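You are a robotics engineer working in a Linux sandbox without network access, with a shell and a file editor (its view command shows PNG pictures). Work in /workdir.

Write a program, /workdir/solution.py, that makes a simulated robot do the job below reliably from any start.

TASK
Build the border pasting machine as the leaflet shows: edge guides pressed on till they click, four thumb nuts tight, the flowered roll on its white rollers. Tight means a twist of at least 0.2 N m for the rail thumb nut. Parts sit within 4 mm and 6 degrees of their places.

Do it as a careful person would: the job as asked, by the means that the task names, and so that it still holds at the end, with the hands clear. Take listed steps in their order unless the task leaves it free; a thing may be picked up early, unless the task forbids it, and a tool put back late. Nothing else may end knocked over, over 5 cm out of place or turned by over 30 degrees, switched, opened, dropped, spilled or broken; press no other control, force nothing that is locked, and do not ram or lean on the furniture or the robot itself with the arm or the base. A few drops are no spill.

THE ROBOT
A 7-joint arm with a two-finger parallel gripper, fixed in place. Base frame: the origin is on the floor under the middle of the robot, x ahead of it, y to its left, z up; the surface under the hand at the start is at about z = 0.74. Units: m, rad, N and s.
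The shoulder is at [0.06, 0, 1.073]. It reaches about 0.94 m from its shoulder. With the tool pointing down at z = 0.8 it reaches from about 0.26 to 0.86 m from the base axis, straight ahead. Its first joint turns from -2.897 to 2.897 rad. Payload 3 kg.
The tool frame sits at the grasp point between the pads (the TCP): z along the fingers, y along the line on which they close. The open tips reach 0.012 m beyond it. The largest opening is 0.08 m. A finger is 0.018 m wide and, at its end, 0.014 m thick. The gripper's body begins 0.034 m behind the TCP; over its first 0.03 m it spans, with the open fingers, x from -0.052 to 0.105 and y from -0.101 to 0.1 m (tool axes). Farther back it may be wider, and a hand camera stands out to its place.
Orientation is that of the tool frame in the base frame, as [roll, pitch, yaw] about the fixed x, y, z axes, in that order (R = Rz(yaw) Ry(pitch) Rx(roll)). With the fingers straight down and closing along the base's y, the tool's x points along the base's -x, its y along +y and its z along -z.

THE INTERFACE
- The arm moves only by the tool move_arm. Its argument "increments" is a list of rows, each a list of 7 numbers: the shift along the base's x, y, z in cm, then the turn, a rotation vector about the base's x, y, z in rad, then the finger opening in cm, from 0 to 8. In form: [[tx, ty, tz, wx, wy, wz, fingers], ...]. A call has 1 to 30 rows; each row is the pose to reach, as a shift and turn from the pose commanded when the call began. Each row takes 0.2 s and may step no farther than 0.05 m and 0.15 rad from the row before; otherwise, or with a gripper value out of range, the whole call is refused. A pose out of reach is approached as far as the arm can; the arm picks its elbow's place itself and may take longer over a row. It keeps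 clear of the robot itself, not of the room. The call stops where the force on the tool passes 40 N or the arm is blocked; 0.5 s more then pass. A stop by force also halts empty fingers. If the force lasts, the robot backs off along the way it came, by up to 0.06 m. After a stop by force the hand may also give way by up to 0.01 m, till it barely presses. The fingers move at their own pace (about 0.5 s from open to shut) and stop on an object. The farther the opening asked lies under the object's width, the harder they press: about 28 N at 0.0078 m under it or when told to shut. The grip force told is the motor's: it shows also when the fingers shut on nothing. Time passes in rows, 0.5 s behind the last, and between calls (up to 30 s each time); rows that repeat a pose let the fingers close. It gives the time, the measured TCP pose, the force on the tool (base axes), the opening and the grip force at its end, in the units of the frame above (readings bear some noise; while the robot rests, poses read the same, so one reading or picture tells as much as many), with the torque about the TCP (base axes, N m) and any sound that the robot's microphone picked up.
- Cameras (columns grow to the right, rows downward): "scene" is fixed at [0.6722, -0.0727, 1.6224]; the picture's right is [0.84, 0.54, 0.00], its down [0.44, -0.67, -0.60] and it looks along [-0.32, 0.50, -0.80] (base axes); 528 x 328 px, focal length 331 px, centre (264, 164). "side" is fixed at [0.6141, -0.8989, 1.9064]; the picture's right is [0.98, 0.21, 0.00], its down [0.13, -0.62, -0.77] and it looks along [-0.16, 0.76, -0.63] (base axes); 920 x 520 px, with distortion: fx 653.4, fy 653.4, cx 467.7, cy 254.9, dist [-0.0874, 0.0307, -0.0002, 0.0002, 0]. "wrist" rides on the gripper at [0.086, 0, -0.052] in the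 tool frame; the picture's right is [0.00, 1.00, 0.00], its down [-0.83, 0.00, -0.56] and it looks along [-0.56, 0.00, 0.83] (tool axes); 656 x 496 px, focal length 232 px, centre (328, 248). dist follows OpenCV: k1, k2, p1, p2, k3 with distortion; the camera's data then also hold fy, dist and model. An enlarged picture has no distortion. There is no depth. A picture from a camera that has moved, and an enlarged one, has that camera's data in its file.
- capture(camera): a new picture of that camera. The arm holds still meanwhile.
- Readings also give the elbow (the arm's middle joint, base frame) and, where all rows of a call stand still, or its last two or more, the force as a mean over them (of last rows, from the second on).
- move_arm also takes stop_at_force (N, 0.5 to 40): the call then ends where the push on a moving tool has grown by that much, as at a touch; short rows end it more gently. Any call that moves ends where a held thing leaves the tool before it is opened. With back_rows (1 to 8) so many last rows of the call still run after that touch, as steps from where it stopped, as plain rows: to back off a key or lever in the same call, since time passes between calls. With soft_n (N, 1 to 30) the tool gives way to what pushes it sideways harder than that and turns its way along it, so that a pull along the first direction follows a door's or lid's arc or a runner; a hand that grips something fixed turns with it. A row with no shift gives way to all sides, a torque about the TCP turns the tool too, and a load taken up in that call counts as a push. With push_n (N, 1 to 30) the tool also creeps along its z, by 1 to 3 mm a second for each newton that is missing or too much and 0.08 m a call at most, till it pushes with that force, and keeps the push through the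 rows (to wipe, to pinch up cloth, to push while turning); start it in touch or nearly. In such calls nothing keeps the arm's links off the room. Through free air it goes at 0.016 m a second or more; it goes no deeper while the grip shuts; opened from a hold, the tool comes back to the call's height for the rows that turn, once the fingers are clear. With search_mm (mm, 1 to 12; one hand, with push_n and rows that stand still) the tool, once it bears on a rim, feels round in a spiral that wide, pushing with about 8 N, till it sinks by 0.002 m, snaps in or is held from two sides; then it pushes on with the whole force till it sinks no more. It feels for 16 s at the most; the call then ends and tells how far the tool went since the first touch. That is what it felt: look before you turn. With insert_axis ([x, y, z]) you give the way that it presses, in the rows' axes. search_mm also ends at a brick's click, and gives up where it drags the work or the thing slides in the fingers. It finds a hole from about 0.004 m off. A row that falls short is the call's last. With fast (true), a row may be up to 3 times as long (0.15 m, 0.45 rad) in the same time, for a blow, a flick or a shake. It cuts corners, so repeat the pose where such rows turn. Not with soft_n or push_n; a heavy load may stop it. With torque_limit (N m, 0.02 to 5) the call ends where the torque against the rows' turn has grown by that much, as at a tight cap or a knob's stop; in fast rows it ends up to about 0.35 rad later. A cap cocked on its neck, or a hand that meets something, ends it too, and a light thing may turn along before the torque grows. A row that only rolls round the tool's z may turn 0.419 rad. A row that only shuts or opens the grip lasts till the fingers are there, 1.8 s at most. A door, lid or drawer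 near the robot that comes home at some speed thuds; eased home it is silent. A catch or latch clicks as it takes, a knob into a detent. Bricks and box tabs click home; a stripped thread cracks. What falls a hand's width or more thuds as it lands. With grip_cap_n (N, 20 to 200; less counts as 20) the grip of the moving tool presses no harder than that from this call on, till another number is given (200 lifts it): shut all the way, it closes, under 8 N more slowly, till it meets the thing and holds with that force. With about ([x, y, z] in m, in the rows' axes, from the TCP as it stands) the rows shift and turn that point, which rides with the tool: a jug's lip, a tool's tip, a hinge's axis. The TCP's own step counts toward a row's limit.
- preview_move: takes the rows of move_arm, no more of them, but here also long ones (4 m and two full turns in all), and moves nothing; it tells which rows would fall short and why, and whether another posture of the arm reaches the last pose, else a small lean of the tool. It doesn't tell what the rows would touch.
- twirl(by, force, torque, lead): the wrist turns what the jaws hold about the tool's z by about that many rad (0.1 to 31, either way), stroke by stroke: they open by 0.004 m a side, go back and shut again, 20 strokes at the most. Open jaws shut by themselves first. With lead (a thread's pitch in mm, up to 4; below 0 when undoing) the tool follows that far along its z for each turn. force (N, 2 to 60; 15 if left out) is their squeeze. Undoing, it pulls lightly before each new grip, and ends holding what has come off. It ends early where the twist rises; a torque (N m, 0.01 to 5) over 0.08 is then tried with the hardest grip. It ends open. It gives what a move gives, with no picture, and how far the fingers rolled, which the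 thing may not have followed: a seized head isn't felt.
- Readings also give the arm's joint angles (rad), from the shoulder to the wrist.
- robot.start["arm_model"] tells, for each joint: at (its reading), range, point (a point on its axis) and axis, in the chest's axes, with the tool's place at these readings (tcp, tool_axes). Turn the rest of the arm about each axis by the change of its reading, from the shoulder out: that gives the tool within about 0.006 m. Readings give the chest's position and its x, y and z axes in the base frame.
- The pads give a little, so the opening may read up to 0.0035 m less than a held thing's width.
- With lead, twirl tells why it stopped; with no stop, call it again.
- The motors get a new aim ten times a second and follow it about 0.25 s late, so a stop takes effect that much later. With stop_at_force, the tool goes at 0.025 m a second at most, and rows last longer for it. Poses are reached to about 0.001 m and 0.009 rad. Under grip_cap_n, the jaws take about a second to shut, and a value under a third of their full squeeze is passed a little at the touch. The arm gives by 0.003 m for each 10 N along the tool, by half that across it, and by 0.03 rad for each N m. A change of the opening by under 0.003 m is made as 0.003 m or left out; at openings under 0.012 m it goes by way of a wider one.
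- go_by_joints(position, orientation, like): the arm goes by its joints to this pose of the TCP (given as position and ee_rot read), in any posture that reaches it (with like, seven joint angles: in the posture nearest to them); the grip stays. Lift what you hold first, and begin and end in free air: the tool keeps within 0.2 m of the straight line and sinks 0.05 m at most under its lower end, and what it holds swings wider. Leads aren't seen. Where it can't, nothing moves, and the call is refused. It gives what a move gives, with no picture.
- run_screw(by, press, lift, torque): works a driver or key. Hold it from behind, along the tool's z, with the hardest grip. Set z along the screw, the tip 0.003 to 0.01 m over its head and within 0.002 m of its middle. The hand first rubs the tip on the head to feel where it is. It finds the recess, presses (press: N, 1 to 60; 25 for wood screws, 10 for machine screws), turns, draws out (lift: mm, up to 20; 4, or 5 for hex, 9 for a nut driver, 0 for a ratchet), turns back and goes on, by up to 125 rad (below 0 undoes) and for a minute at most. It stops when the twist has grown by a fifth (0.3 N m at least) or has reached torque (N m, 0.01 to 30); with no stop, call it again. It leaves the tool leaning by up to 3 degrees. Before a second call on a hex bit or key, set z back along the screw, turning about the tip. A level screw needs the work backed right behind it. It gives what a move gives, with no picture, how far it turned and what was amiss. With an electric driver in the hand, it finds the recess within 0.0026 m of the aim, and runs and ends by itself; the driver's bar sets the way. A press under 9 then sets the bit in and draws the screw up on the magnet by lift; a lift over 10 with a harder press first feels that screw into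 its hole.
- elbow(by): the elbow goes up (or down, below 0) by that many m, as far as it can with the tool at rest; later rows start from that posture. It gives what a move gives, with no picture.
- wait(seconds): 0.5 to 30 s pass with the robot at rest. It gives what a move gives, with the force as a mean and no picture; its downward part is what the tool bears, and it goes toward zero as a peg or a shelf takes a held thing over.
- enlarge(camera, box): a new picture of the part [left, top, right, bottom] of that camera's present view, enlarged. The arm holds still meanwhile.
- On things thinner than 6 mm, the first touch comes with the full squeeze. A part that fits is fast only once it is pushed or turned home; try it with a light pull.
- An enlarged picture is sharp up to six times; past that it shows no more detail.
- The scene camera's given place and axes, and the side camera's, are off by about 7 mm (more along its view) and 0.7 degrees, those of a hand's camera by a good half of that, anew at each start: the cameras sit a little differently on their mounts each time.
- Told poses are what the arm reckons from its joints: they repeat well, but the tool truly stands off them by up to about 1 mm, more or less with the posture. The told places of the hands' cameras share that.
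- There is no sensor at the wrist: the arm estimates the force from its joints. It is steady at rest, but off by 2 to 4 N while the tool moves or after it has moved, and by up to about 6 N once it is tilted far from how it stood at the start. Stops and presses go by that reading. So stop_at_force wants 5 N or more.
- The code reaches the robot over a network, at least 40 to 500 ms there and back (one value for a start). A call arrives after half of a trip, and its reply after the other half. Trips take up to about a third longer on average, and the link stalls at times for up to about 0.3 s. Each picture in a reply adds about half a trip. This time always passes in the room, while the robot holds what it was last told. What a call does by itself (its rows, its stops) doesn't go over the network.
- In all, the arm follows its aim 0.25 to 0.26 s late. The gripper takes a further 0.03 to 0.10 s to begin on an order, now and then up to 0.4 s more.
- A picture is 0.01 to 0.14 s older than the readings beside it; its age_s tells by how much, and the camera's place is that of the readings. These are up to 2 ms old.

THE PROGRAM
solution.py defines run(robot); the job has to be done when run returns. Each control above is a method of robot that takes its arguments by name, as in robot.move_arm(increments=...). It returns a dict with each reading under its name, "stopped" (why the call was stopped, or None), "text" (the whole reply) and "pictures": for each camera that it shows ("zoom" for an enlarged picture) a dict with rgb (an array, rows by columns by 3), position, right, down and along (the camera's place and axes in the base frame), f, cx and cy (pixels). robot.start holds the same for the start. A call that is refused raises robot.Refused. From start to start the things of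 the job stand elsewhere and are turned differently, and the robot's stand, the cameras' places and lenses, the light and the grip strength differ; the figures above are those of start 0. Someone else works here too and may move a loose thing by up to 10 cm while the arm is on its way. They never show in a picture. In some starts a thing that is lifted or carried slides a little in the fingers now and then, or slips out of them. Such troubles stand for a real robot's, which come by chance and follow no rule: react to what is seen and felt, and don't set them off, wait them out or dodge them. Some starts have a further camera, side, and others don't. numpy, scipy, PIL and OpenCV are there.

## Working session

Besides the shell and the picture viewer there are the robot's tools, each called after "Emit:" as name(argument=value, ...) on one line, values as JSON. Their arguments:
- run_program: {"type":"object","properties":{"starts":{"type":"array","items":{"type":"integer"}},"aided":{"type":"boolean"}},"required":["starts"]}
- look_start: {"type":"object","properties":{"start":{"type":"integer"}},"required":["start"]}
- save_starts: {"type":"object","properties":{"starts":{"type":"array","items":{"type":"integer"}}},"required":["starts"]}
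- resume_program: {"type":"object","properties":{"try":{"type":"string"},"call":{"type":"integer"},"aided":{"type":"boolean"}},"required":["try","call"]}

Start 0 reads:
time: 0.0
position: [0.1223, 0.4864, 1.0742]
ee_rot: [-3.142, 0.0, -3.14]
contact_force: [0.0, 0.0, 0.0]
moment: [0.0, 0.0, 0.0]
gripper_width: 0.0799
finger_force: 0.1
joint angles: [1.332, -0.173, 0.108, 2.257, 0.021, 1.058, 1.426]
elbow: [0.058, 0.0279, 1.3979]
chest position: [0.0001, 0.0001, 1.0731]
chest axes: [[1.0, 0.0004, 0.0], [-0.0004, 1.0, 0.0], [0.0, 0.0, 1.0]]
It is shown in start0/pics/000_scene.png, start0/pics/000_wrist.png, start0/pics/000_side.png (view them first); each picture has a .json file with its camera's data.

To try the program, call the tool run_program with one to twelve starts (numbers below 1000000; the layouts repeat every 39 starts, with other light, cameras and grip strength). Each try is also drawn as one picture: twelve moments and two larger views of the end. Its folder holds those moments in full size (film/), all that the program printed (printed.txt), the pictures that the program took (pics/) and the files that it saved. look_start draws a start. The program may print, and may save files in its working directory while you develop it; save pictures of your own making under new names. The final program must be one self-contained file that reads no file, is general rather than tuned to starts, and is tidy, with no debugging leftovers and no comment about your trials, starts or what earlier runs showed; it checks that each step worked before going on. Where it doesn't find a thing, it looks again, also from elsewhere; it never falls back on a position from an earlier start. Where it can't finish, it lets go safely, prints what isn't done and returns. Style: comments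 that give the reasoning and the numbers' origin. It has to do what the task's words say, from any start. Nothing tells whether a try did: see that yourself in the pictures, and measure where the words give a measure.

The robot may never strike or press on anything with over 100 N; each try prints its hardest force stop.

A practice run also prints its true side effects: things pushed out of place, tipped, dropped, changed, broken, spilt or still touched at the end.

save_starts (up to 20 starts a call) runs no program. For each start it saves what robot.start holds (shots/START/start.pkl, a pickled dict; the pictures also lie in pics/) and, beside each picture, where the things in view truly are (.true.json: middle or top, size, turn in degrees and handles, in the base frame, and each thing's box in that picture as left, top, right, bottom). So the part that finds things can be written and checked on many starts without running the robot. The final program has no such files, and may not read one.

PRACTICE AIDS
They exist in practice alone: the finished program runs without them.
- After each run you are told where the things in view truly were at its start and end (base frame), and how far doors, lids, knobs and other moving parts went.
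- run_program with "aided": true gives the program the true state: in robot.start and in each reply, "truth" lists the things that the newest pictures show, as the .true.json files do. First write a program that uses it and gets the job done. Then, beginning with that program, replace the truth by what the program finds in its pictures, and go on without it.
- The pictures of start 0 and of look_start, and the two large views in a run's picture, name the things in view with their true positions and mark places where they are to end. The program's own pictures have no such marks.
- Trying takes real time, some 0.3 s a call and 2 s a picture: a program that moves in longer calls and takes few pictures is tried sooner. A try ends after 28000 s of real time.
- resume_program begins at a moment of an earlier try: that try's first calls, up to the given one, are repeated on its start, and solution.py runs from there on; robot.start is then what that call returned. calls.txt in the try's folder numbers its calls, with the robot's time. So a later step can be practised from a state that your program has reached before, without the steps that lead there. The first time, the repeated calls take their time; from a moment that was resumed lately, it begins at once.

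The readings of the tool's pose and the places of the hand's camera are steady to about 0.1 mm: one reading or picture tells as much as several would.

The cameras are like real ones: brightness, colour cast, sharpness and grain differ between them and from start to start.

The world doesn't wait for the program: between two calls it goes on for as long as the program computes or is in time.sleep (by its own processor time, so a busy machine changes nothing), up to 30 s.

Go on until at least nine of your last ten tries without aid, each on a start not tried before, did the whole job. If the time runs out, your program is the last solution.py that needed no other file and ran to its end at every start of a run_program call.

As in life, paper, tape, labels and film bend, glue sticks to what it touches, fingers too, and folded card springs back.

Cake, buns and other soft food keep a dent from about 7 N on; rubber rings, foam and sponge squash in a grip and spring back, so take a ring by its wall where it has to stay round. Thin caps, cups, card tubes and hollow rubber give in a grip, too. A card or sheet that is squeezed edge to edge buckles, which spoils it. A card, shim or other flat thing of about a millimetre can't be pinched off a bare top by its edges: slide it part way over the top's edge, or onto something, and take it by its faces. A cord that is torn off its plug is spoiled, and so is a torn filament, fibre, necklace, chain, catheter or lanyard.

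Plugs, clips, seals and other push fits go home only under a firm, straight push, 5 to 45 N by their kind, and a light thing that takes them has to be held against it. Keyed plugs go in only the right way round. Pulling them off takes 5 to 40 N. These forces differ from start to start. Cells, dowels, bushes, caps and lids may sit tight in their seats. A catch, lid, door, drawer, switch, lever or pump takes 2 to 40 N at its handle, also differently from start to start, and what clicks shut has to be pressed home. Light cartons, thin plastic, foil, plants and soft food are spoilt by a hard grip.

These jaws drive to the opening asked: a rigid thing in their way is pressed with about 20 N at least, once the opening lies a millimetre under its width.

```bash
cd /workdir && ls -laR . | head -50 && for f in start0/pics/*.json; do echo $f; cat $f; echo; done; nproc; free -g; python3 -V; pip list 2>/dev/null
```

```text
.:
total 16
drwxr-xr-x  4 agent agent 4096 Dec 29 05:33 .
drwxr-xr-x 22 root  root  4096 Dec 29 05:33 ..
drwxr-xr-x  2 agent agent 4096 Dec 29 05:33 pics
drwxr-xr-x  3 agent agent 4096 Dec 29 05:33 start0

./pics:
total 8
drwxr-xr-x 2 agent agent 4096 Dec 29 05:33 .
drwxr-xr-x 4 agent agent 4096 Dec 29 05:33 ..

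./start0:
total 12
drwxr-xr-x 3 agent agent 4096 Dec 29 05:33 .
drwxr-xr-x 4 agent agent 4096 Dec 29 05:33 ..
drwxr-xr-x 2 agent agent 4096 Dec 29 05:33 pics

./start0/pics:
total 1812
drwxr-xr-x 2 agent agent   4096 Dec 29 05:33 .
drwxr-xr-x 3 agent agent   4096 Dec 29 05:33 ..
-rw-r--r-- 1 agent agent    198 Jan  1  1970 000_scene.json
-rw-r--r-- 1 agent agent 361574 Jan  1  1970 000_scene.png
-rw-r--r-- 1 agent agent    277 Jan  1  1970 000_side.json
-rw-r--r-- 1 agent agent 885502 Jan  1  1970 000_side.png
-rw-r--r-- 1 agent agent    195 Jan  1  1970 000_wrist.json
-rw-r--r-- 1 agent agent 580428 Jan  1  1970 000_wrist.png
start0/pics/000_scene.json
{"position": [0.6722, -0.0727, 1.6224], "right": [0.8395, 0.5434, 0.0], "down": [0.4364, -0.6742, -0.5957], "along": [-0.3237, 0.5001, -0.8032], "f": 331.0, "cx": 264.0, "cy": 164.0, "age_s": 0.114}
start0/pics/000_side.json
{"position": [0.6141, -0.8989, 1.9064], "right": [0.9779, 0.2089, 0.0], "down": [0.1323, -0.6194, -0.7738], "along": [-0.1617, 0.7567, -0.6334], "f": 653.4, "cx": 467.7, "cy": 254.9, "fy": 653.4, "dist": [-0.0874, 0.0307, -0.0002, 0.0002, 0], "model": "radial", "age_s": 0.106}
start0/pics/000_wrist.json
{"position": [0.0373, 0.4862, 1.1262], "right": [-0.0019, 1.0, 0.0004], "down": [0.8268, 0.0013, 0.5626], "along": [0.5626, 0.0013, -0.8268], "f": 232.2, "cx": 328.0, "cy": 248.0, "age_s": 0.088}
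2
               total        used        free      shared  buff/cache   available
Mem:               3           0           3           0           0           3
Swap:              0           0           0
Python 3.13.15
```

View /workdir/start0/pics/000_scene.png

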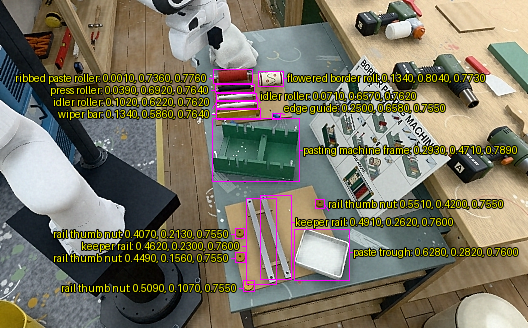

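View /workdir/start0/pics/000_wrist.png

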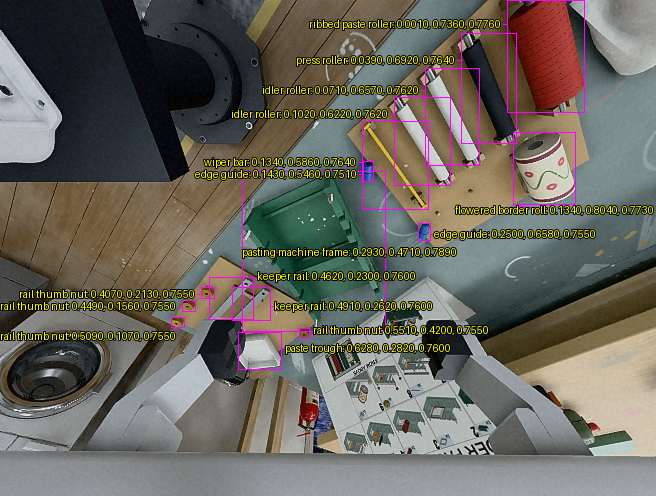

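View /workdir/start0/pics/000_side.png

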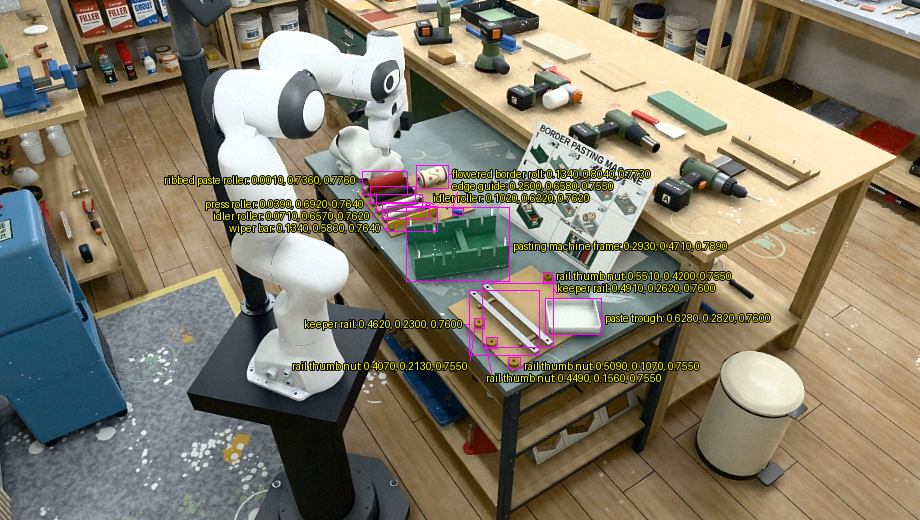

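Emit:
save_starts(starts=[0,1,2,3,4,5,6,7,8,9,10,11,12,13,14,15,16,17,18,19])

```text
shots/0: start.pkl, pics/000_scene.true.json, pics/000_wrist.true.json, pics/000_side.true.json
shots/1: start.pkl, pics/000_scene.true.json, pics/000_wrist.true.json, pics/000_side.true.json
shots/2: start.pkl, pics/000_scene.true.json, pics/000_wrist.true.json, pics/000_side.true.json
shots/3: start.pkl, pics/000_scene.true.json, pics/000_wrist.true.json, pics/000_side.true.json
shots/4: start.pkl, pics/000_scene.true.json, pics/000_wrist.true.json, pics/000_side.true.json
shots/5: start.pkl, pics/000_scene.true.json, pics/000_wrist.true.json, pics/000_side.true.json
shots/6: start.pkl, pics/000_scene.true.json, pics/000_wrist.true.json, pics/000_side.true.json
shots/7: start.pkl, pics/000_scene.true.json, pics/000_wrist.true.json, pics/000_side.true.json
shots/8: start.pkl, pics/000_scene.true.json, pics/000_wrist.true.json, pics/000_side.true.json
shots/9: start.pkl, pics/000_scene.true.json, pics/000_wrist.true.json, pics/000_side.true.json
shots/10: start.pkl, pics/000_scene.true.json, pics/000_wrist.true.json, pics/000_side.true.json
shots/11: start.pkl, pics/000_scene.true.json, pics/000_wrist.true.json, pics/000_side.true.json
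shots/12: start.pkl, pics/000_scene.true.json, pics/000_wrist.true.json, pics/000_side.true.json
shots/13: start.pkl, pics/000_scene.true.json, pics/000_wrist.true.json, pics/000_side.true.json
shots/14: start.pkl, pics/000_scene.true.json, pics/000_wrist.true.json, pics/000_side.true.json
shots/15: start.pkl, pics/000_scene.true.json, pics/000_wrist.true.json, pics/000_side.true.json
shots/16: start.pkl, pics/000_scene.true.json, pics/000_wrist.true.json, pics/000_side.true.json
shots/17: start.pkl, pics/000_scene.true.json, pics/000_wrist.true.json, pics/000_side.true.json
shots/18: start.pkl, pics/000_scene.true.json, pics/000_wrist.true.json, pics/000_side.true.json
shots/19: start.pkl, pics/000_scene.true.json, pics/000_wrist.true.json, pics/000_side.true.json
```

```bash
cd /workdir && ls -R shots/0 shots/1 && cat shots/0/pics/*scene*.true.json; python3 -c "
import numpy, scipy, cv2, PIL; print(numpy.__version__, scipy.__version__, cv2.__version__, PIL.__version__)
import pickle
d=pickle.load(open('shots/0/start.pkl','rb'))
for k,v in d.items():
    if k!='pictures': print(k, v)
    else:
        for c,p in v.items(): print(c,{kk:(vv if kk!='rgb' else vv.shape) for kk,vv in p.items()})
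"
```

```text
shots/0:
pics
start.pkl

shots/0/pics:
000_scene.json
000_scene.png
000_scene.true.json
000_side.json
000_side.png
000_side.true.json
000_wrist.json
000_wrist.png
000_wrist.true.json

shots/1:
pics
start.pkl

shots/1/pics:
000_scene.json
000_scene.png
000_scene.true.json
000_side.json
000_side.png
000_side.true.json
000_wrist.json
000_wrist.png
000_wrist.true.json
{"time_s": 0.0, "things": [{"name": "pasting machine frame", "centre": [0.293, 0.471, 0.789], "size": [0.256, 0.16, 0.099], "yaw": -155.0, "tilt": 0, "foot_top_z": [0.74, 0.839], "box": [212, 118, 299, 181]}, {"name": "ribbed paste roller", "centre": [0.001, 0.736, 0.776], "size": [0.043, 0.043, 0.152], "yaw": -48.0, "tilt": 90, "foot_top_z": [0.754, 0.797], "box": [213, 69, 252, 83]}, {"name": "press roller", "centre": [0.039, 0.692, 0.764], "size": [0.02, 0.02, 0.152], "yaw": -48.0, "tilt": 90, "foot_top_z": [0.754, 0.774], "box": [215, 84, 254, 92]}, {"name": "idler roller", "centre": [0.071, 0.657, 0.762], "size": [0.016, 0.016, 0.152], "yaw": -48.0, "tilt": 90, "foot_top_z": [0.754, 0.77], "box": [216, 93, 256, 100]}, {"name": "idler roller", "centre": [0.102, 0.622, 0.762], "size": [0.016, 0.016, 0.152], "yaw": -48.0, "tilt": 90, "foot_top_z": [0.754, 0.77], "box": [216, 101, 257, 109]}, {"name": "wiper bar", "centre": [0.134, 0.586, 0.764], "size": [0.01, 0.159, 0.026], "yaw": -48.0, "tilt": 0, "foot_top_z": [0.751, 0.777], "box": [216, 108, 260, 119]}, {"name": "flowered border roll", "centre": [0.134, 0.804, 0.773], "size": [0.05, 0.05, 0.09], "yaw": -48.0, "tilt": 90, "foot_top_z": [0.748, 0.798], "box": [258, 71, 283, 86]}, {"name": "paste trough", "centre": [0.628, 0.282, 0.76], "size": [0.102, 0.126, 0.025], "yaw": 103.0, "tilt": 0, "foot_top_z": [0.748, 0.773], "box": [294, 229, 349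, 280]}, {"name": "keeper rail", "centre": [0.462, 0.23, 0.76], "size": [0.256, 0.016, 0.008], "yaw": -42.0, "tilt": 0, "foot_top_z": [0.756, 0.764], "box": [246, 198, 276, 284]}, {"name": "keeper rail", "centre": [0.491, 0.262, 0.76], "size": [0.256, 0.016, 0.008], "yaw": -42.0, "tilt": 0, "foot_top_z": [0.756, 0.764], "box": [260, 195, 291, 279]}, {"name": "edge guide", "centre": [0.25, 0.658, 0.755], "size": [0.015, 0.015, 0.028], "yaw": 175.0, "tilt": 91, "foot_top_z": [0.748, 0.763], "box": [272, 113, 280, 119]}, {"name": "edge guide", "centre": [0.143, 0.546, 0.751], "size": [0.015, 0.015, 0.028], "yaw": 0.0, "tilt": 109, "foot_top_z": [0.739, 0.763]}, {"name": "rail thumb nut", "centre": [0.551, 0.42, 0.755], "size": [0.026, 0.026, 0.014], "yaw": 40.0, "tilt": 0, "foot_top_z": [0.748, 0.762], "box": [315, 199, 324, 208]}, {"name": "rail thumb nut", "centre": [0.407, 0.213, 0.755], "size": [0.026, 0.026, 0.014], "yaw": -42.0, "tilt": 0, "foot_top_z": [0.748, 0.762], "box": [235, 228, 244, 238]}, {"name": "rail thumb nut", "centre": [0.449, 0.156, 0.755], "size": [0.026, 0.026, 0.014], "yaw": 101.0, "tilt": 0, "foot_top_z": [0.748, 0.762], "box": [235, 252, 245, 262]}, {"name": "rail thumb nut", "centre": [0.509, 0.107, 0.755], "size": [0.026, 0.026, 0.014], "yaw": 117.0, "tilt": 0, "foot_top_z": [0.748, 0.762], "box": [243, 280, 254, 291]}]}2.3.5 1.16.1 4.12.0 12.3.0
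stopped None
text time: 0.0
position: [0.1223, 0.4864, 1.0742]
ee_rot: [-3.142, 0.0, -3.14]
contact_force: [0.0, 0.0, 0.0]
moment: [0.0, 0.0, 0.0]
gripper_width: 0.0799
finger_force: 0.1
joint angles: [1.332, -0.173, 0.108, 2.257, 0.021, 1.058, 1.426]
elbow: [0.058, 0.0279, 1.3979]
chest position: [0.0001, 0.0001, 1.0731]
chest axes: [[1.0, 0.0004, 0.0], [-0.0004, 1.0, 0.0], [0.0, 0.0, 1.0]]
time 0.0
position [0.1223, 0.4864, 1.0742]
ee_rot [-3.142, 0.0, -3.14]
contact_force [0.0, 0.0, 0.0]
moment [0.0, 0.0, 0.0]
gripper_width 0.0799
finger_force 0.1
joint angles [1.332, -0.173, 0.108, 2.257, 0.021, 1.058, 1.426]
elbow [0.058, 0.0279, 1.3979]
chest position [0.0001, 0.0001, 1.0731]
chest axes [[1.0, 0.0004, 0.0], [-0.0004, 1.0, 0.0], [0.0, 0.0, 1.0]]
scene {'position': array([ 0.6722, -0.0727,  1.6224]), 'right': array([0.8395, 0.5434, 0.    ]), 'down': array([ 0.4364, -0.6742, -0.5957]), 'along': array([-0.3237,  0.5001, -0.8032]), 'f': 331.0, 'cx': 264.0, 'cy': 164.0, 'age_s': 0.114, 'rgb': (328, 528, 3)}
wrist {'position': array([0.0373, 0.4862, 1.1262]), 'right': array([-1.9e-03,  1.0e+00,  4.0e-04]), 'down': array([0.8268, 0.0013, 0.5626]), 'along': array([ 0.5626,  0.0013, -0.8268]), 'f': 232.2, 'cx': 328.0, 'cy': 248.0, 'age_s': 0.088, 'rgb': (496, 656, 3)}
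side {'position': array([ 0.6141, -0.8989,  1.9064]), 'right': array([0.9779, 0.2089, 0.    ]), 'down': array([ 0.1323, -0.6194, -0.7738]), 'along': array([-0.1617,  0.7567, -0.6334]), 'f': 653.4, 'cx': 467.7, 'cy': 254.9, 'fy': 653.4, 'dist': array([-0.0874,  0.0307, -0.0002,  0.0002,  0.    ]), 'model': 'radial', 'age_s': 0.106, 'rgb': (520, 920, 3)}
arm_model {'at': [1.33081, -0.17226, 0.10804, 2.25601, 0.02112, 1.05715, 1.42506], 'range': [[-2.86234, 2.86234], [-1.72788, 1.72788], [-2.86234, 2.86234], [0.10472, 3.03687], [-2.86234, 2.86234], [-0.57596, 3.12414], [-3.64774, 2.07694]], 'point': [[0.06, 0.0, 0.0], [0.06, 0.0, 0.0], [0.0471, -0.0526, 0.3113], [0.0577, 0.028, 0.3254], [0.1097, 0.3993, 0.2085], [0.1097, 0.3993, 0.2085], [0.1223, 0.4864, 0.1015]], 'axis': [[0.0, 0.0, 1.0], [-0.9714, 0.2376, 0.0], [-0.0408, -0.1666, 0.9852], [-0.9909, 0.133, -0.0185], [0.1249, 0.8619, -0.4915], [-0.9897, 0.1433, -0.0001], [0.0001, -0.0002, -1.0]], 'slides': [False, False, False, False, False, False, False], 'tcp': [0.1223, 0.4863, 0.0015], 'tool_axes': [[-1.0, -0.0019, -0.0001], [-0.0019, 1.0, -0.0002], [0.0001, -0.0002, -1.0]]}
```

Emit:
save_starts(starts=[20,21,22,23,24,25,26,27,28,29,30,31,32,33,34,35,36,37,38])

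```text
shots/20: start.pkl, pics/000_scene.true.json, pics/000_wrist.true.json, pics/000_side.true.json
shots/21: start.pkl, pics/000_scene.true.json, pics/000_wrist.true.json, pics/000_side.true.json
shots/22: start.pkl, pics/000_scene.true.json, pics/000_wrist.true.json, pics/000_side.true.json
shots/23: start.pkl, pics/000_scene.true.json, pics/000_wrist.true.json, pics/000_side.true.json
shots/24: start.pkl, pics/000_scene.true.json, pics/000_wrist.true.json, pics/000_side.true.json
shots/25: start.pkl, pics/000_scene.true.json, pics/000_wrist.true.json, pics/000_side.true.json
shots/26: start.pkl, pics/000_scene.true.json, pics/000_wrist.true.json, pics/000_side.true.json
shots/27: start.pkl, pics/000_scene.true.json, pics/000_wrist.true.json, pics/000_side.true.json
shots/28: start.pkl, pics/000_scene.true.json, pics/000_wrist.true.json, pics/000_side.true.json
shots/29: start.pkl, pics/000_scene.true.json, pics/000_wrist.true.json, pics/000_side.true.json
shots/30: start.pkl, pics/000_scene.true.json, pics/000_wrist.true.json, pics/000_side.true.json
shots/31: start.pkl, pics/000_scene.true.json, pics/000_wrist.true.json, pics/000_side.true.json
shots/32: start.pkl, pics/000_scene.true.json, pics/000_wrist.true.json, pics/000_side.true.json
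shots/33: start.pkl, pics/000_scene.true.json, pics/000_wrist.true.json, pics/000_side.true.json
shots/34: start.pkl, pics/000_scene.true.json, pics/000_wrist.true.json, pics/000_side.true.json
shots/35: start.pkl, pics/000_scene.true.json, pics/000_wrist.true.json, pics/000_side.true.json
shots/36: start.pkl, pics/000_scene.true.json, pics/000_wrist.true.json, pics/000_side.true.json
shots/37: start.pkl, pics/000_scene.true.json, pics/000_wrist.true.json, pics/000_side.true.json
shots/38: start.pkl, pics/000_scene.true.json, pics/000_wrist.true.json, pics/000_side.true.json
```

```bash
cd /workdir && cat > tools_montage.py <<'EOF'
import sys
from PIL import Image, ImageDraw
def montage(files, out, cols=3, size=None, labels=None):
    ims=[Image.open(f).convert('RGB') if isinstance(f,str) else f for f in files]
    if size is None: size=ims[0].size
    rows=(len(ims)+cols-1)//cols
    M=Image.new('RGB',(size[0]*cols,size[1]*rows))
    for i,im in enumerate(ims):
        im=im.copy(); s=min(size[0]/im.size[0],size[1]/im.size[1]); im=im.resize((int(im.size[0]*s),int(im.size[1]*s)),Image.LANCZOS)
        d=ImageDraw.Draw(im); t=str(labels[i]) if labels else (files[i][-30:] if isinstance(files[i],str) else str(i))
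        d.rectangle([0,0,6*len(t)+4,12],fill=(0,0,0)); d.text((2,0),t,fill=(255,255,0))
        M.paste(im,((i%cols)*size[0],(i//cols)*size[1]))
    M.save(out)
if __name__=='__main__':
    montage(sys.argv[3:],sys.argv[1],int(sys.argv[2]))
EOF
mkdir -p v; python3 tools_montage.py v/m0.png 3 $(for i in $(seq 0 11); do echo shots/$i/pics/000_scene.png; done)
python3 tools_montage.py v/m1.png 3 $(for i in $(seq 0 8); do echo shots/$i/pics/000_wrist.png; done)
```

```text
(no output)
```

View /workdir/v/m0.png

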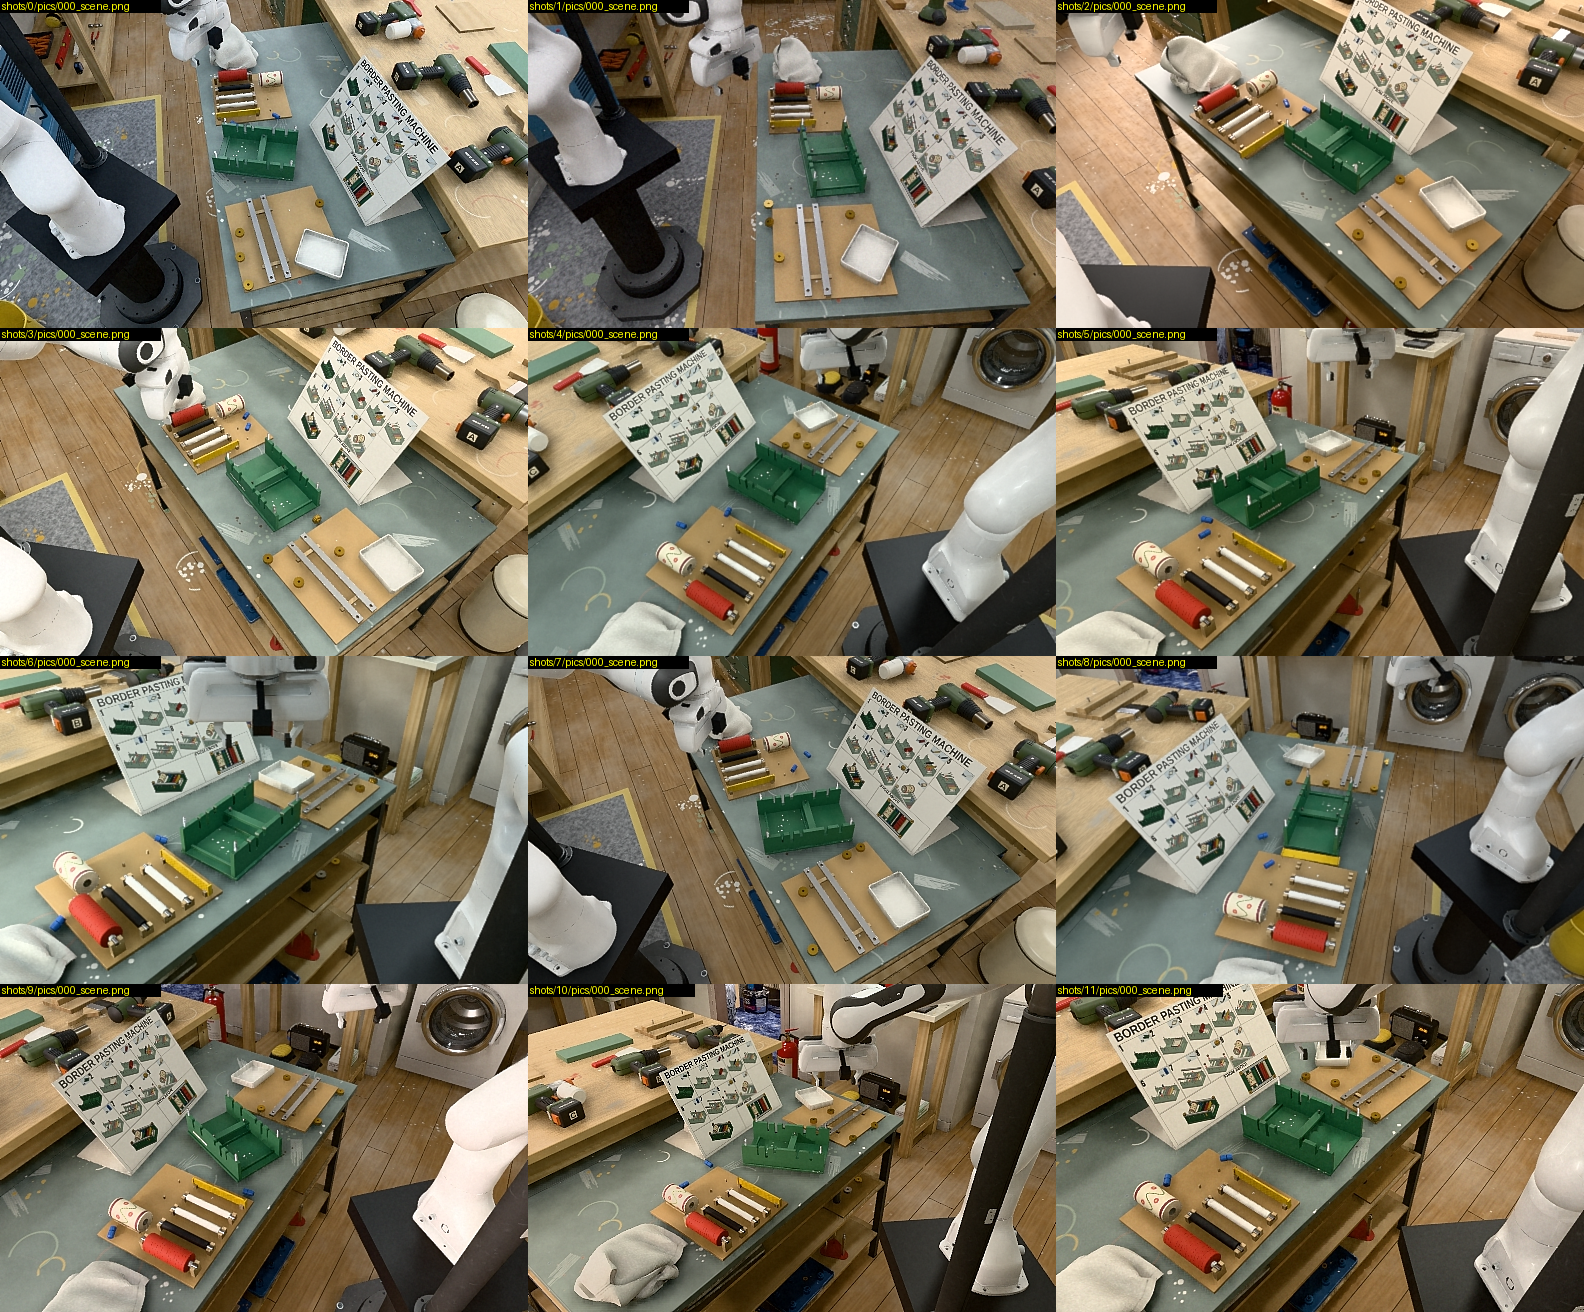

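View /workdir/v/m1.png

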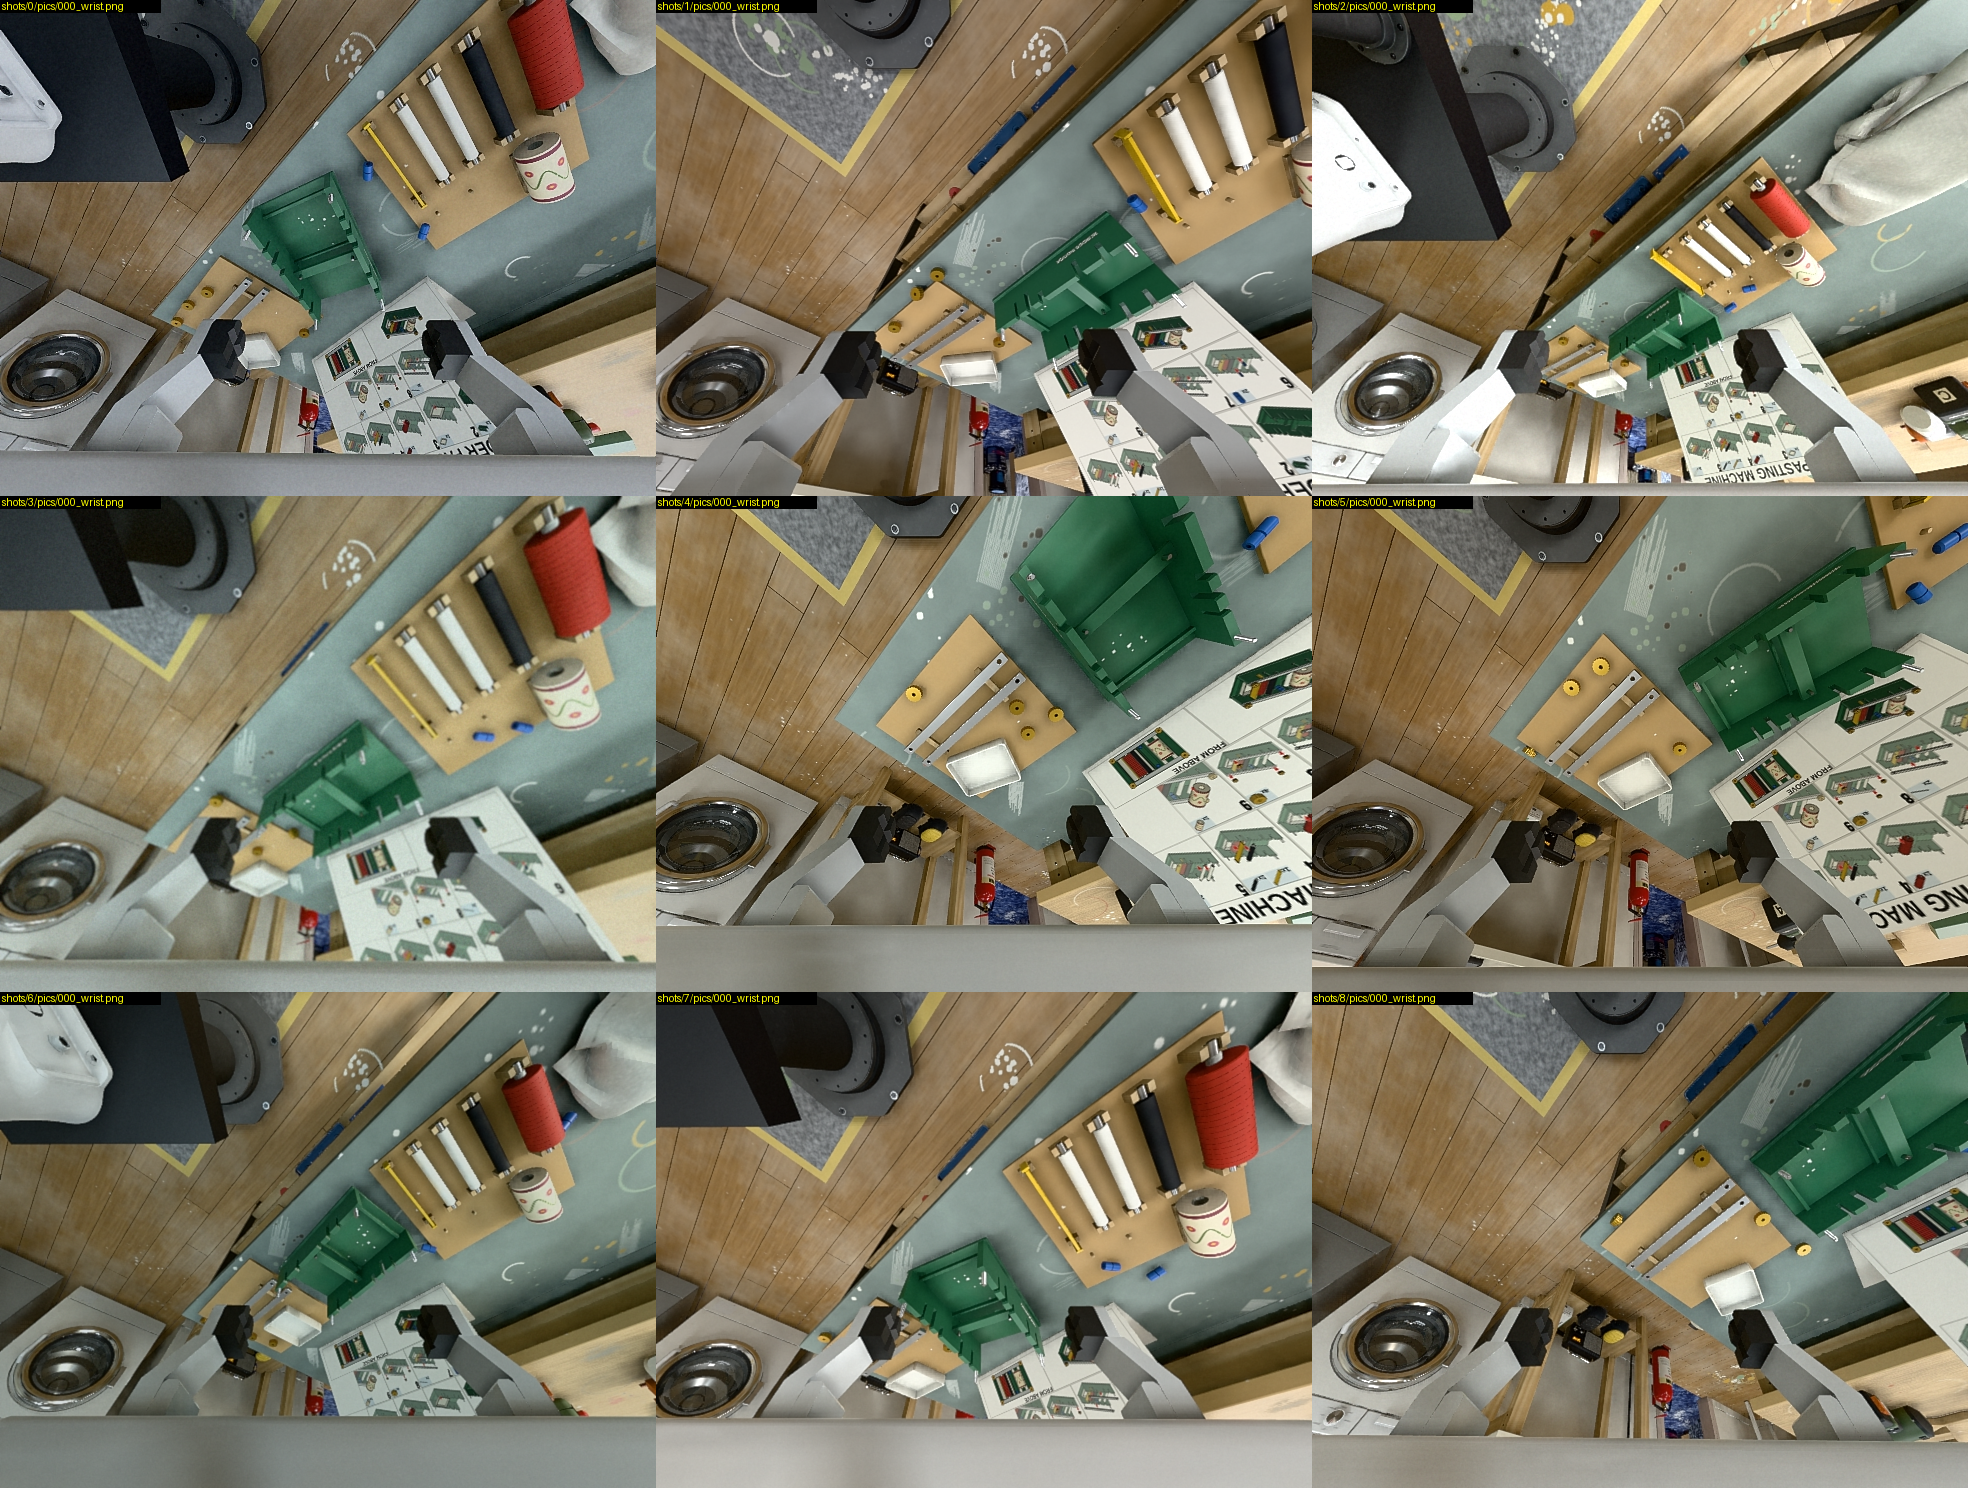

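```bash
cd /workdir && cat > t_truth.py <<'EOF'
import json,glob,pickle,numpy as np
def truth(s):
    out=[]
    for f in sorted(glob.glob(f'shots/{s}/pics/*.true.json')):
        for t in json.load(open(f))['things']:
            if not any(o['name']==t['name'] and o['centre']==t['centre'] for o in out): out.append(t)
    return out
if __name__=='__main__':
  for s in range(39):
    T=truth(s); d=pickle.load(open(f'shots/{s}/start.pkl','rb'))
    g=lambda n:[t for t in T if t['name']==n]
    f=lambda t:"(%.3f %.3f %.3f y%d t%d)"%(*t['centre'],t['yaw'],t['tilt'])
    print(s,len(T),'side' in d['pictures'],'F',f(g('pasting machine frame')[0]),'R',f(g('ribbed paste roller')[0]),'T',f(g('paste trough')[0]),'G',*[f(t) for t in g('edge guide')], 'N',[ (t['tilt'],t['centre'][2]) for t in g('rail thumb nut')])
EOF
python3 t_truth.py
cat > solution.py <<'EOF'
import numpy as np
def run(robot):
    r=robot.enlarge(camera='side',box=[510,110,670,280])
    r=robot.enlarge(camera='side',box=[400,200,520,290])
    r=robot.enlarge(camera='scene',box=[300,55,455,230])
    print(r['text'])
    print({k:v for k,v in r['pictures']['zoom'].items() if k!='rgb'}, r['pictures']['zoom']['rgb'].shape)
    r=robot.enlarge(camera='wrist',box=[240,160,400,320])
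    print({k:v for k,v in r['pictures']['zoom'].items() if k!='rgb'}, r['pictures']['zoom']['rgb'].shape)
    r=robot.enlarge(camera='wrist',box=[340,100,450,260])
    print({k:v for k,v in r['pictures']['zoom'].items() if k!='rgb'}, r['pictures']['zoom']['rgb'].shape)
    print(robot.start.get('truth'))
    print([m for m in dir(robot) if not m.startswith('_')])
EOF
```

```text
0 16 True F (0.293 0.471 0.789 y-155 t0) R (0.001 0.736 0.776 y-48 t90) T (0.628 0.282 0.760 y103 t0) G (0.250 0.658 0.755 y175 t91) (0.143 0.546 0.751 y0 t109) N [(0, 0.755), (0, 0.755), (0, 0.755), (0, 0.755)]
1 16 True F (0.586 0.485 0.789 y-42 t0) R (0.243 0.686 0.776 y-45 t90) T (0.854 0.291 0.760 y9 t0) G (0.423 0.546 0.755 y52 t91) (0.300 0.789 0.755 y129 t90) N [(44, 0.751), (0, 0.747), (0, 0.755), (0, 0.755)]
2 16 True F (0.438 0.560 0.789 y-42 t0) R (0.081 0.746 0.776 y-41 t90) T (0.706 0.381 0.760 y27 t0) G (0.287 0.753 0.755 y-71 t91) (0.350 0.724 0.755 y-40 t91) N [(0, 0.755), (0, 0.755), (0, 0.755), (0, 0.755)]
3 16 True F (0.462 0.499 0.789 y-46 t0) R (0.136 0.741 0.776 y-46 t90) T (0.793 0.300 0.760 y-139 t0) G (0.326 0.795 0.755 y77 t91) (0.343 0.739 0.755 y-95 t91) N [(0, 0.755), (0, 0.755), (90, 0.753), (0, 0.755)]
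4 16 True F (0.392 0.426 0.789 y46 t0) R (0.057 0.630 0.776 y-42 t90) T (0.680 0.245 0.760 y24 t0) G (0.301 0.709 0.747 y-123 t91) (0.317 0.578 0.755 y-37 t90) N [(0, 0.755), (0, 0.755), (0, 0.755), (0, 0.755)]
5 16 True F (0.399 0.504 0.789 y-54 t0) R (0.031 0.695 0.776 y-48 t90) T (0.645 0.283 0.760 y-147 t0) G (0.254 0.668 0.755 y-51 t91) (0.307 0.665 0.755 y-119 t91) N [(0, 0.755), (0, 0.755), (0, 0.755), (46, 0.751)]
6 16 True F (0.384 0.433 0.789 y141 t0) R (0.113 0.703 0.776 y-47 t90) T (0.634 0.309 0.760 y-43 t0) G (0.375 0.623 0.751 y-95 t111) (0.130 0.780 0.751 y84 t110) N [(0, 0.755), (0, 0.755), (14, 0.749), (0, 0.755)]
7 16 True F (0.475 0.475 0.789 y-153 t0) R (0.147 0.741 0.776 y-53 t90) T (0.769 0.301 0.760 y-137 t0) G (0.403 0.791 0.748 y-127 t90) (0.379 0.701 0.755 y82 t91) N [(0, 0.755), (0, 0.755), (0, 0.747), (0, 0.755)]
8 16 True F (0.376 0.404 0.789 y-42 t0) R (0.049 0.636 0.776 y-44 t90) T (0.699 0.294 0.760 y-61 t5) G (0.396 0.587 0.748 y-3 t90) (0.283 0.613 0.755 y-77 t91) N [(0, 0.747), (0, 0.755), (90, 0.753), (0, 0.755)]
9 16 True F (0.428 0.471 0.789 y-155 t0) R (0.096 0.678 0.776 y-42 t90) T (0.740 0.340 0.760 y38 t7) G (0.194 0.807 0.755 y164 t91) (0.237 0.468 0.747 y-35 t90) N [(0, 0.747), (0, 0.755), (0, 0.755), (0, 0.747)]
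10 16 True F (0.492 0.444 0.789 y75 t0) R (0.147 0.678 0.776 y-43 t90) T (0.831 0.311 0.760 y113 t0) G (0.363 0.760 0.747 y41 t90) (0.460 0.694 0.747 y-137 t91) N [(0, 0.755), (0, 0.755), (0, 0.755), (44, 0.751)]
11 16 True F (0.452 0.404 0.789 y53 t0) R (0.126 0.636 0.776 y-41 t90) T (0.798 0.285 0.760 y-100 t6) G (0.381 0.589 0.755 y98 t91) (0.321 0.716 0.755 y179 t91) N [(0, 0.755), (0, 0.755), (0, 0.755), (0, 0.755)]
12 16 True F (0.437 0.395 0.789 y55 t0) R (0.090 0.619 0.776 y-44 t90) T (0.633 0.299 0.760 y-11 t0) G (0.324 0.541 0.755 y-43 t92) (0.239 0.409 0.747 y101 t91) N [(0, 0.755), (47, 0.751), (0, 0.755), (42, 0.751)]
13 16 True F (0.410 0.525 0.789 y-145 t0) R (0.113 0.767 0.776 y-52 t90) T (0.687 0.422 0.760 y-137 t0) G (0.317 0.711 0.755 y-47 t91) (0.370 0.729 0.755 y55 t91) N [(0, 0.755), (0, 0.755), (0, 0.755), (39, 0.75)]
14 16 True F (0.519 0.549 0.789 y-46 t0) R (0.183 0.774 0.776 y-44 t90) T (0.824 0.387 0.760 y-175 t0) G (0.410 0.675 0.754 y-44 t59) (0.324 0.779 0.755 y-138 t91) N [(0, 0.755), (0, 0.755), (0, 0.755), (0, 0.755)]
15 16 True F (0.560 0.050 0.789 y-177 t0) R (0.513 0.456 0.776 y-96 t90) T (0.673 -0.189 0.760 y-13 t0) G (0.680 0.342 0.755 y-60 t91) (0.692 0.298 0.755 y-31 t90) N [(0, 0.755), (0, 0.755), (0, 0.755), (0, 0.755)]
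16 16 True F (0.349 0.386 0.789 y-149 t0) R (0.024 0.593 0.776 y-42 t90) T (0.641 0.247 0.760 y-36 t0) G (0.277 0.591 0.755 y-103 t91) (0.295 0.643 0.747 y-93 t91) N [(48, 0.751), (0, 0.755), (28, 0.749), (0, 0.755)]
17 16 True F (0.455 0.546 0.789 y-133 t0) R (0.107 0.721 0.776 y-45 t90) T (0.768 0.276 0.760 y-88 t0) G (0.308 0.591 0.753 y-52 t123) (0.343 0.717 0.755 y-118 t91) N [(0, 0.755), (0, 0.755), (0, 0.755), (0, 0.755)]
18 16 True F (0.411 0.530 0.789 y-48 t0) R (0.103 0.762 0.776 y-44 t90) T (0.634 0.455 0.760 y143 t0) G (0.021 0.699 0.747 y-43 t91) (0.359 0.771 0.755 y-62 t91) N [(15, 0.749), (0, 0.755), (0, 0.755), (0, 0.747)]
19 16 True F (0.478 0.446 0.789 y-50 t0) R (0.137 0.651 0.776 y-45 t90) T (0.785 0.239 0.760 y57 t0) G (0.350 0.695 0.755 y133 t91) (0.246 0.789 0.755 y168 t91) N [(0, 0.755), (0, 0.755), (0, 0.755), (0, 0.755)]
20 16 True F (0.404 0.308 0.789 y-51 t0) R (0.137 0.580 0.776 y-45 t90) T (0.687 0.253 0.760 y166 t0) G (0.248 0.753 0.747 y60 t90) (0.416 0.554 0.755 y-48 t91) N [(0, 0.747), (0, 0.755), (0, 0.755), (0, 0.755)]
21 16 True F (0.469 0.429 0.789 y-51 t0) R (0.131 0.650 0.776 y-40 t90) T (0.767 0.305 0.760 y-124 t0) G (0.211 0.782 0.755 y139 t91) (0.358 0.772 0.748 y-122 t90) N [(0, 0.755), (0, 0.755), (0, 0.747), (15, 0.749)]
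22 16 True F (0.299 0.424 0.789 y-114 t0) R (-0.012 0.631 0.776 y-44 t90) T (0.558 0.320 0.760 y21 t0) G (0.264 0.615 0.755 y33 t91) (0.087 0.751 0.755 y171 t91) N [(0, 0.755), (0, 0.755), (0, 0.747), (0, 0.747)]
23 16 True F (0.313 0.387 0.789 y35 t0) R (0.039 0.632 0.776 y-52 t90) T (0.550 0.361 0.760 y-135 t0) G (0.161 0.744 0.755 y-10 t91) (0.258 0.639 0.755 y-127 t91) N [(0, 0.755), (43, 0.751), (0, 0.755), (43, 0.751)]
24 16 True F (0.281 0.503 0.789 y-134 t0) R (-0.043 0.695 0.776 y-51 t90) T (0.548 0.338 0.760 y-45 t0) G (0.050 0.484 0.755 y-164 t91) (0.034 0.779 0.755 y18 t91) N [(0, 0.755), (0, 0.747), (0, 0.755), (0, 0.755)]
25 16 True F (0.483 0.362 0.789 y-43 t0) R (0.172 0.627 0.776 y-51 t90) T (0.814 0.189 0.760 y55 t0) G (0.341 0.414 0.747 y122 t90) (0.418 0.675 0.748 y60 t90) N [(90, 0.753), (0, 0.755), (14, 0.749), (0, 0.755)]
26 16 True F (0.455 0.486 0.789 y-48 t0) R (0.111 0.687 0.776 y-45 t90) T (0.659 0.294 0.760 y-46 t0) G (0.399 0.662 0.755 y-45 t92) (0.407 0.697 0.747 y162 t90) N [(0, 0.755), (0, 0.755), (0, 0.755), (0, 0.747)]
27 16 True F (0.433 0.335 0.789 y135 t0) R (0.124 0.567 0.776 y-46 t90) T (0.641 0.211 0.760 y-75 t0) G (0.314 0.629 0.755 y-128 t91) (0.377 0.551 0.755 y-24 t91) N [(90, 0.753), (0, 0.755), (0, 0.755), (0, 0.755)]
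28 16 True F (0.347 0.401 0.789 y134 t0) R (0.066 0.651 0.776 y-45 t90) T (0.595 0.376 0.760 y-131 t0) G (0.334 0.625 0.755 y103 t91) (0.148 0.805 0.747 y-153 t90) N [(0, 0.755), (0, 0.755), (47, 0.751), (0, 0.755)]
29 16 True F (0.463 0.312 0.789 y53 t0) R (0.153 0.578 0.776 y-48 t90) T (0.778 0.171 0.760 y-5 t0) G (0.055 0.561 0.747 y32 t91) (0.089 0.478 0.747 y-155 t91) N [(0, 0.755), (0, 0.755), (47, 0.751), (0, 0.755)]
30 16 True F (0.306 0.479 0.789 y-43 t0) R (-0.029 0.693 0.776 y-46 t90) T (0.595 0.303 0.760 y142 t0) G (0.159 0.728 0.755 y-9 t91) (0.200 0.612 0.755 y128 t91) N [(0, 0.755), (40, 0.751), (0, 0.755), (0, 0.755)]
31 16 True F (0.407 0.393 0.789 y23 t0) R (0.087 0.622 0.776 y-48 t90) T (0.735 0.197 0.760 y-40 t0) G (0.189 0.773 0.747 y131 t91) (0.305 0.619 0.755 y144 t91) N [(0, 0.755), (0, 0.747), (0, 0.755), (0, 0.755)]
32 16 True F (0.406 0.466 0.789 y-130 t0) R (0.093 0.678 0.776 y-45 t90) T (0.723 0.349 0.760 y-54 t6) G (0.315 0.744 0.752 y70 t116) (0.371 0.739 0.748 y-139 t90) N [(0, 0.755), (45, 0.751), (0, 0.755), (0, 0.755)]
33 16 True F (0.539 0.437 0.789 y-50 t0) R (0.173 0.630 0.776 y-50 t90) T (0.806 0.245 0.760 y-77 t5) G (0.274 0.417 0.755 y39 t91) (0.334 0.601 0.755 y-67 t91) N [(0, 0.747), (0, 0.755), (0, 0.755), (0, 0.755)]
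34 16 True F (0.491 0.497 0.789 y-137 t0) R (0.149 0.745 0.776 y-47 t90) T (0.755 0.280 0.760 y-138 t0) G (0.376 0.725 0.755 y11 t91) (0.411 0.733 0.755 y158 t91) N [(0, 0.755), (0, 0.755), (0, 0.747), (0, 0.755)]
35 16 True F (0.374 0.416 0.789 y-142 t0) R (0.054 0.660 0.776 y-43 t90) T (0.683 0.228 0.760 y128 t0) G (0.174 0.808 0.755 y46 t91) (0.287 0.654 0.755 y34 t91) N [(0, 0.755), (0, 0.755), (0, 0.755), (0, 0.755)]
36 16 True F (0.265 0.377 0.789 y134 t0) R (0.001 0.667 0.776 y-47 t90) T (0.591 0.281 0.760 y-140 t0) G (0.154 0.490 0.752 y-19 t120) (0.087 0.785 0.755 y133 t92) N [(46, 0.751), (0, 0.755), (0, 0.755), (0, 0.755)]
37 16 True F (0.305 0.438 0.789 y49 t0) R (-0.004 0.651 0.776 y-45 t90) T (0.628 0.250 0.760 y154 t0) G (0.248 0.702 0.747 y29 t90) (0.264 0.597 0.755 y-81 t90) N [(0, 0.755), (0, 0.755), (0, 0.755), (37, 0.75)]
38 16 True F (0.433 0.546 0.789 y22 t0) R (0.102 0.757 0.776 y-45 t90) T (0.684 0.401 0.760 y-44 t0) G (0.338 0.816 0.747 y12 t91) (0.363 0.810 0.747 y122 t90) N [(0, 0.755), (0, 0.755), (0, 0.755), (0, 0.755)]
```

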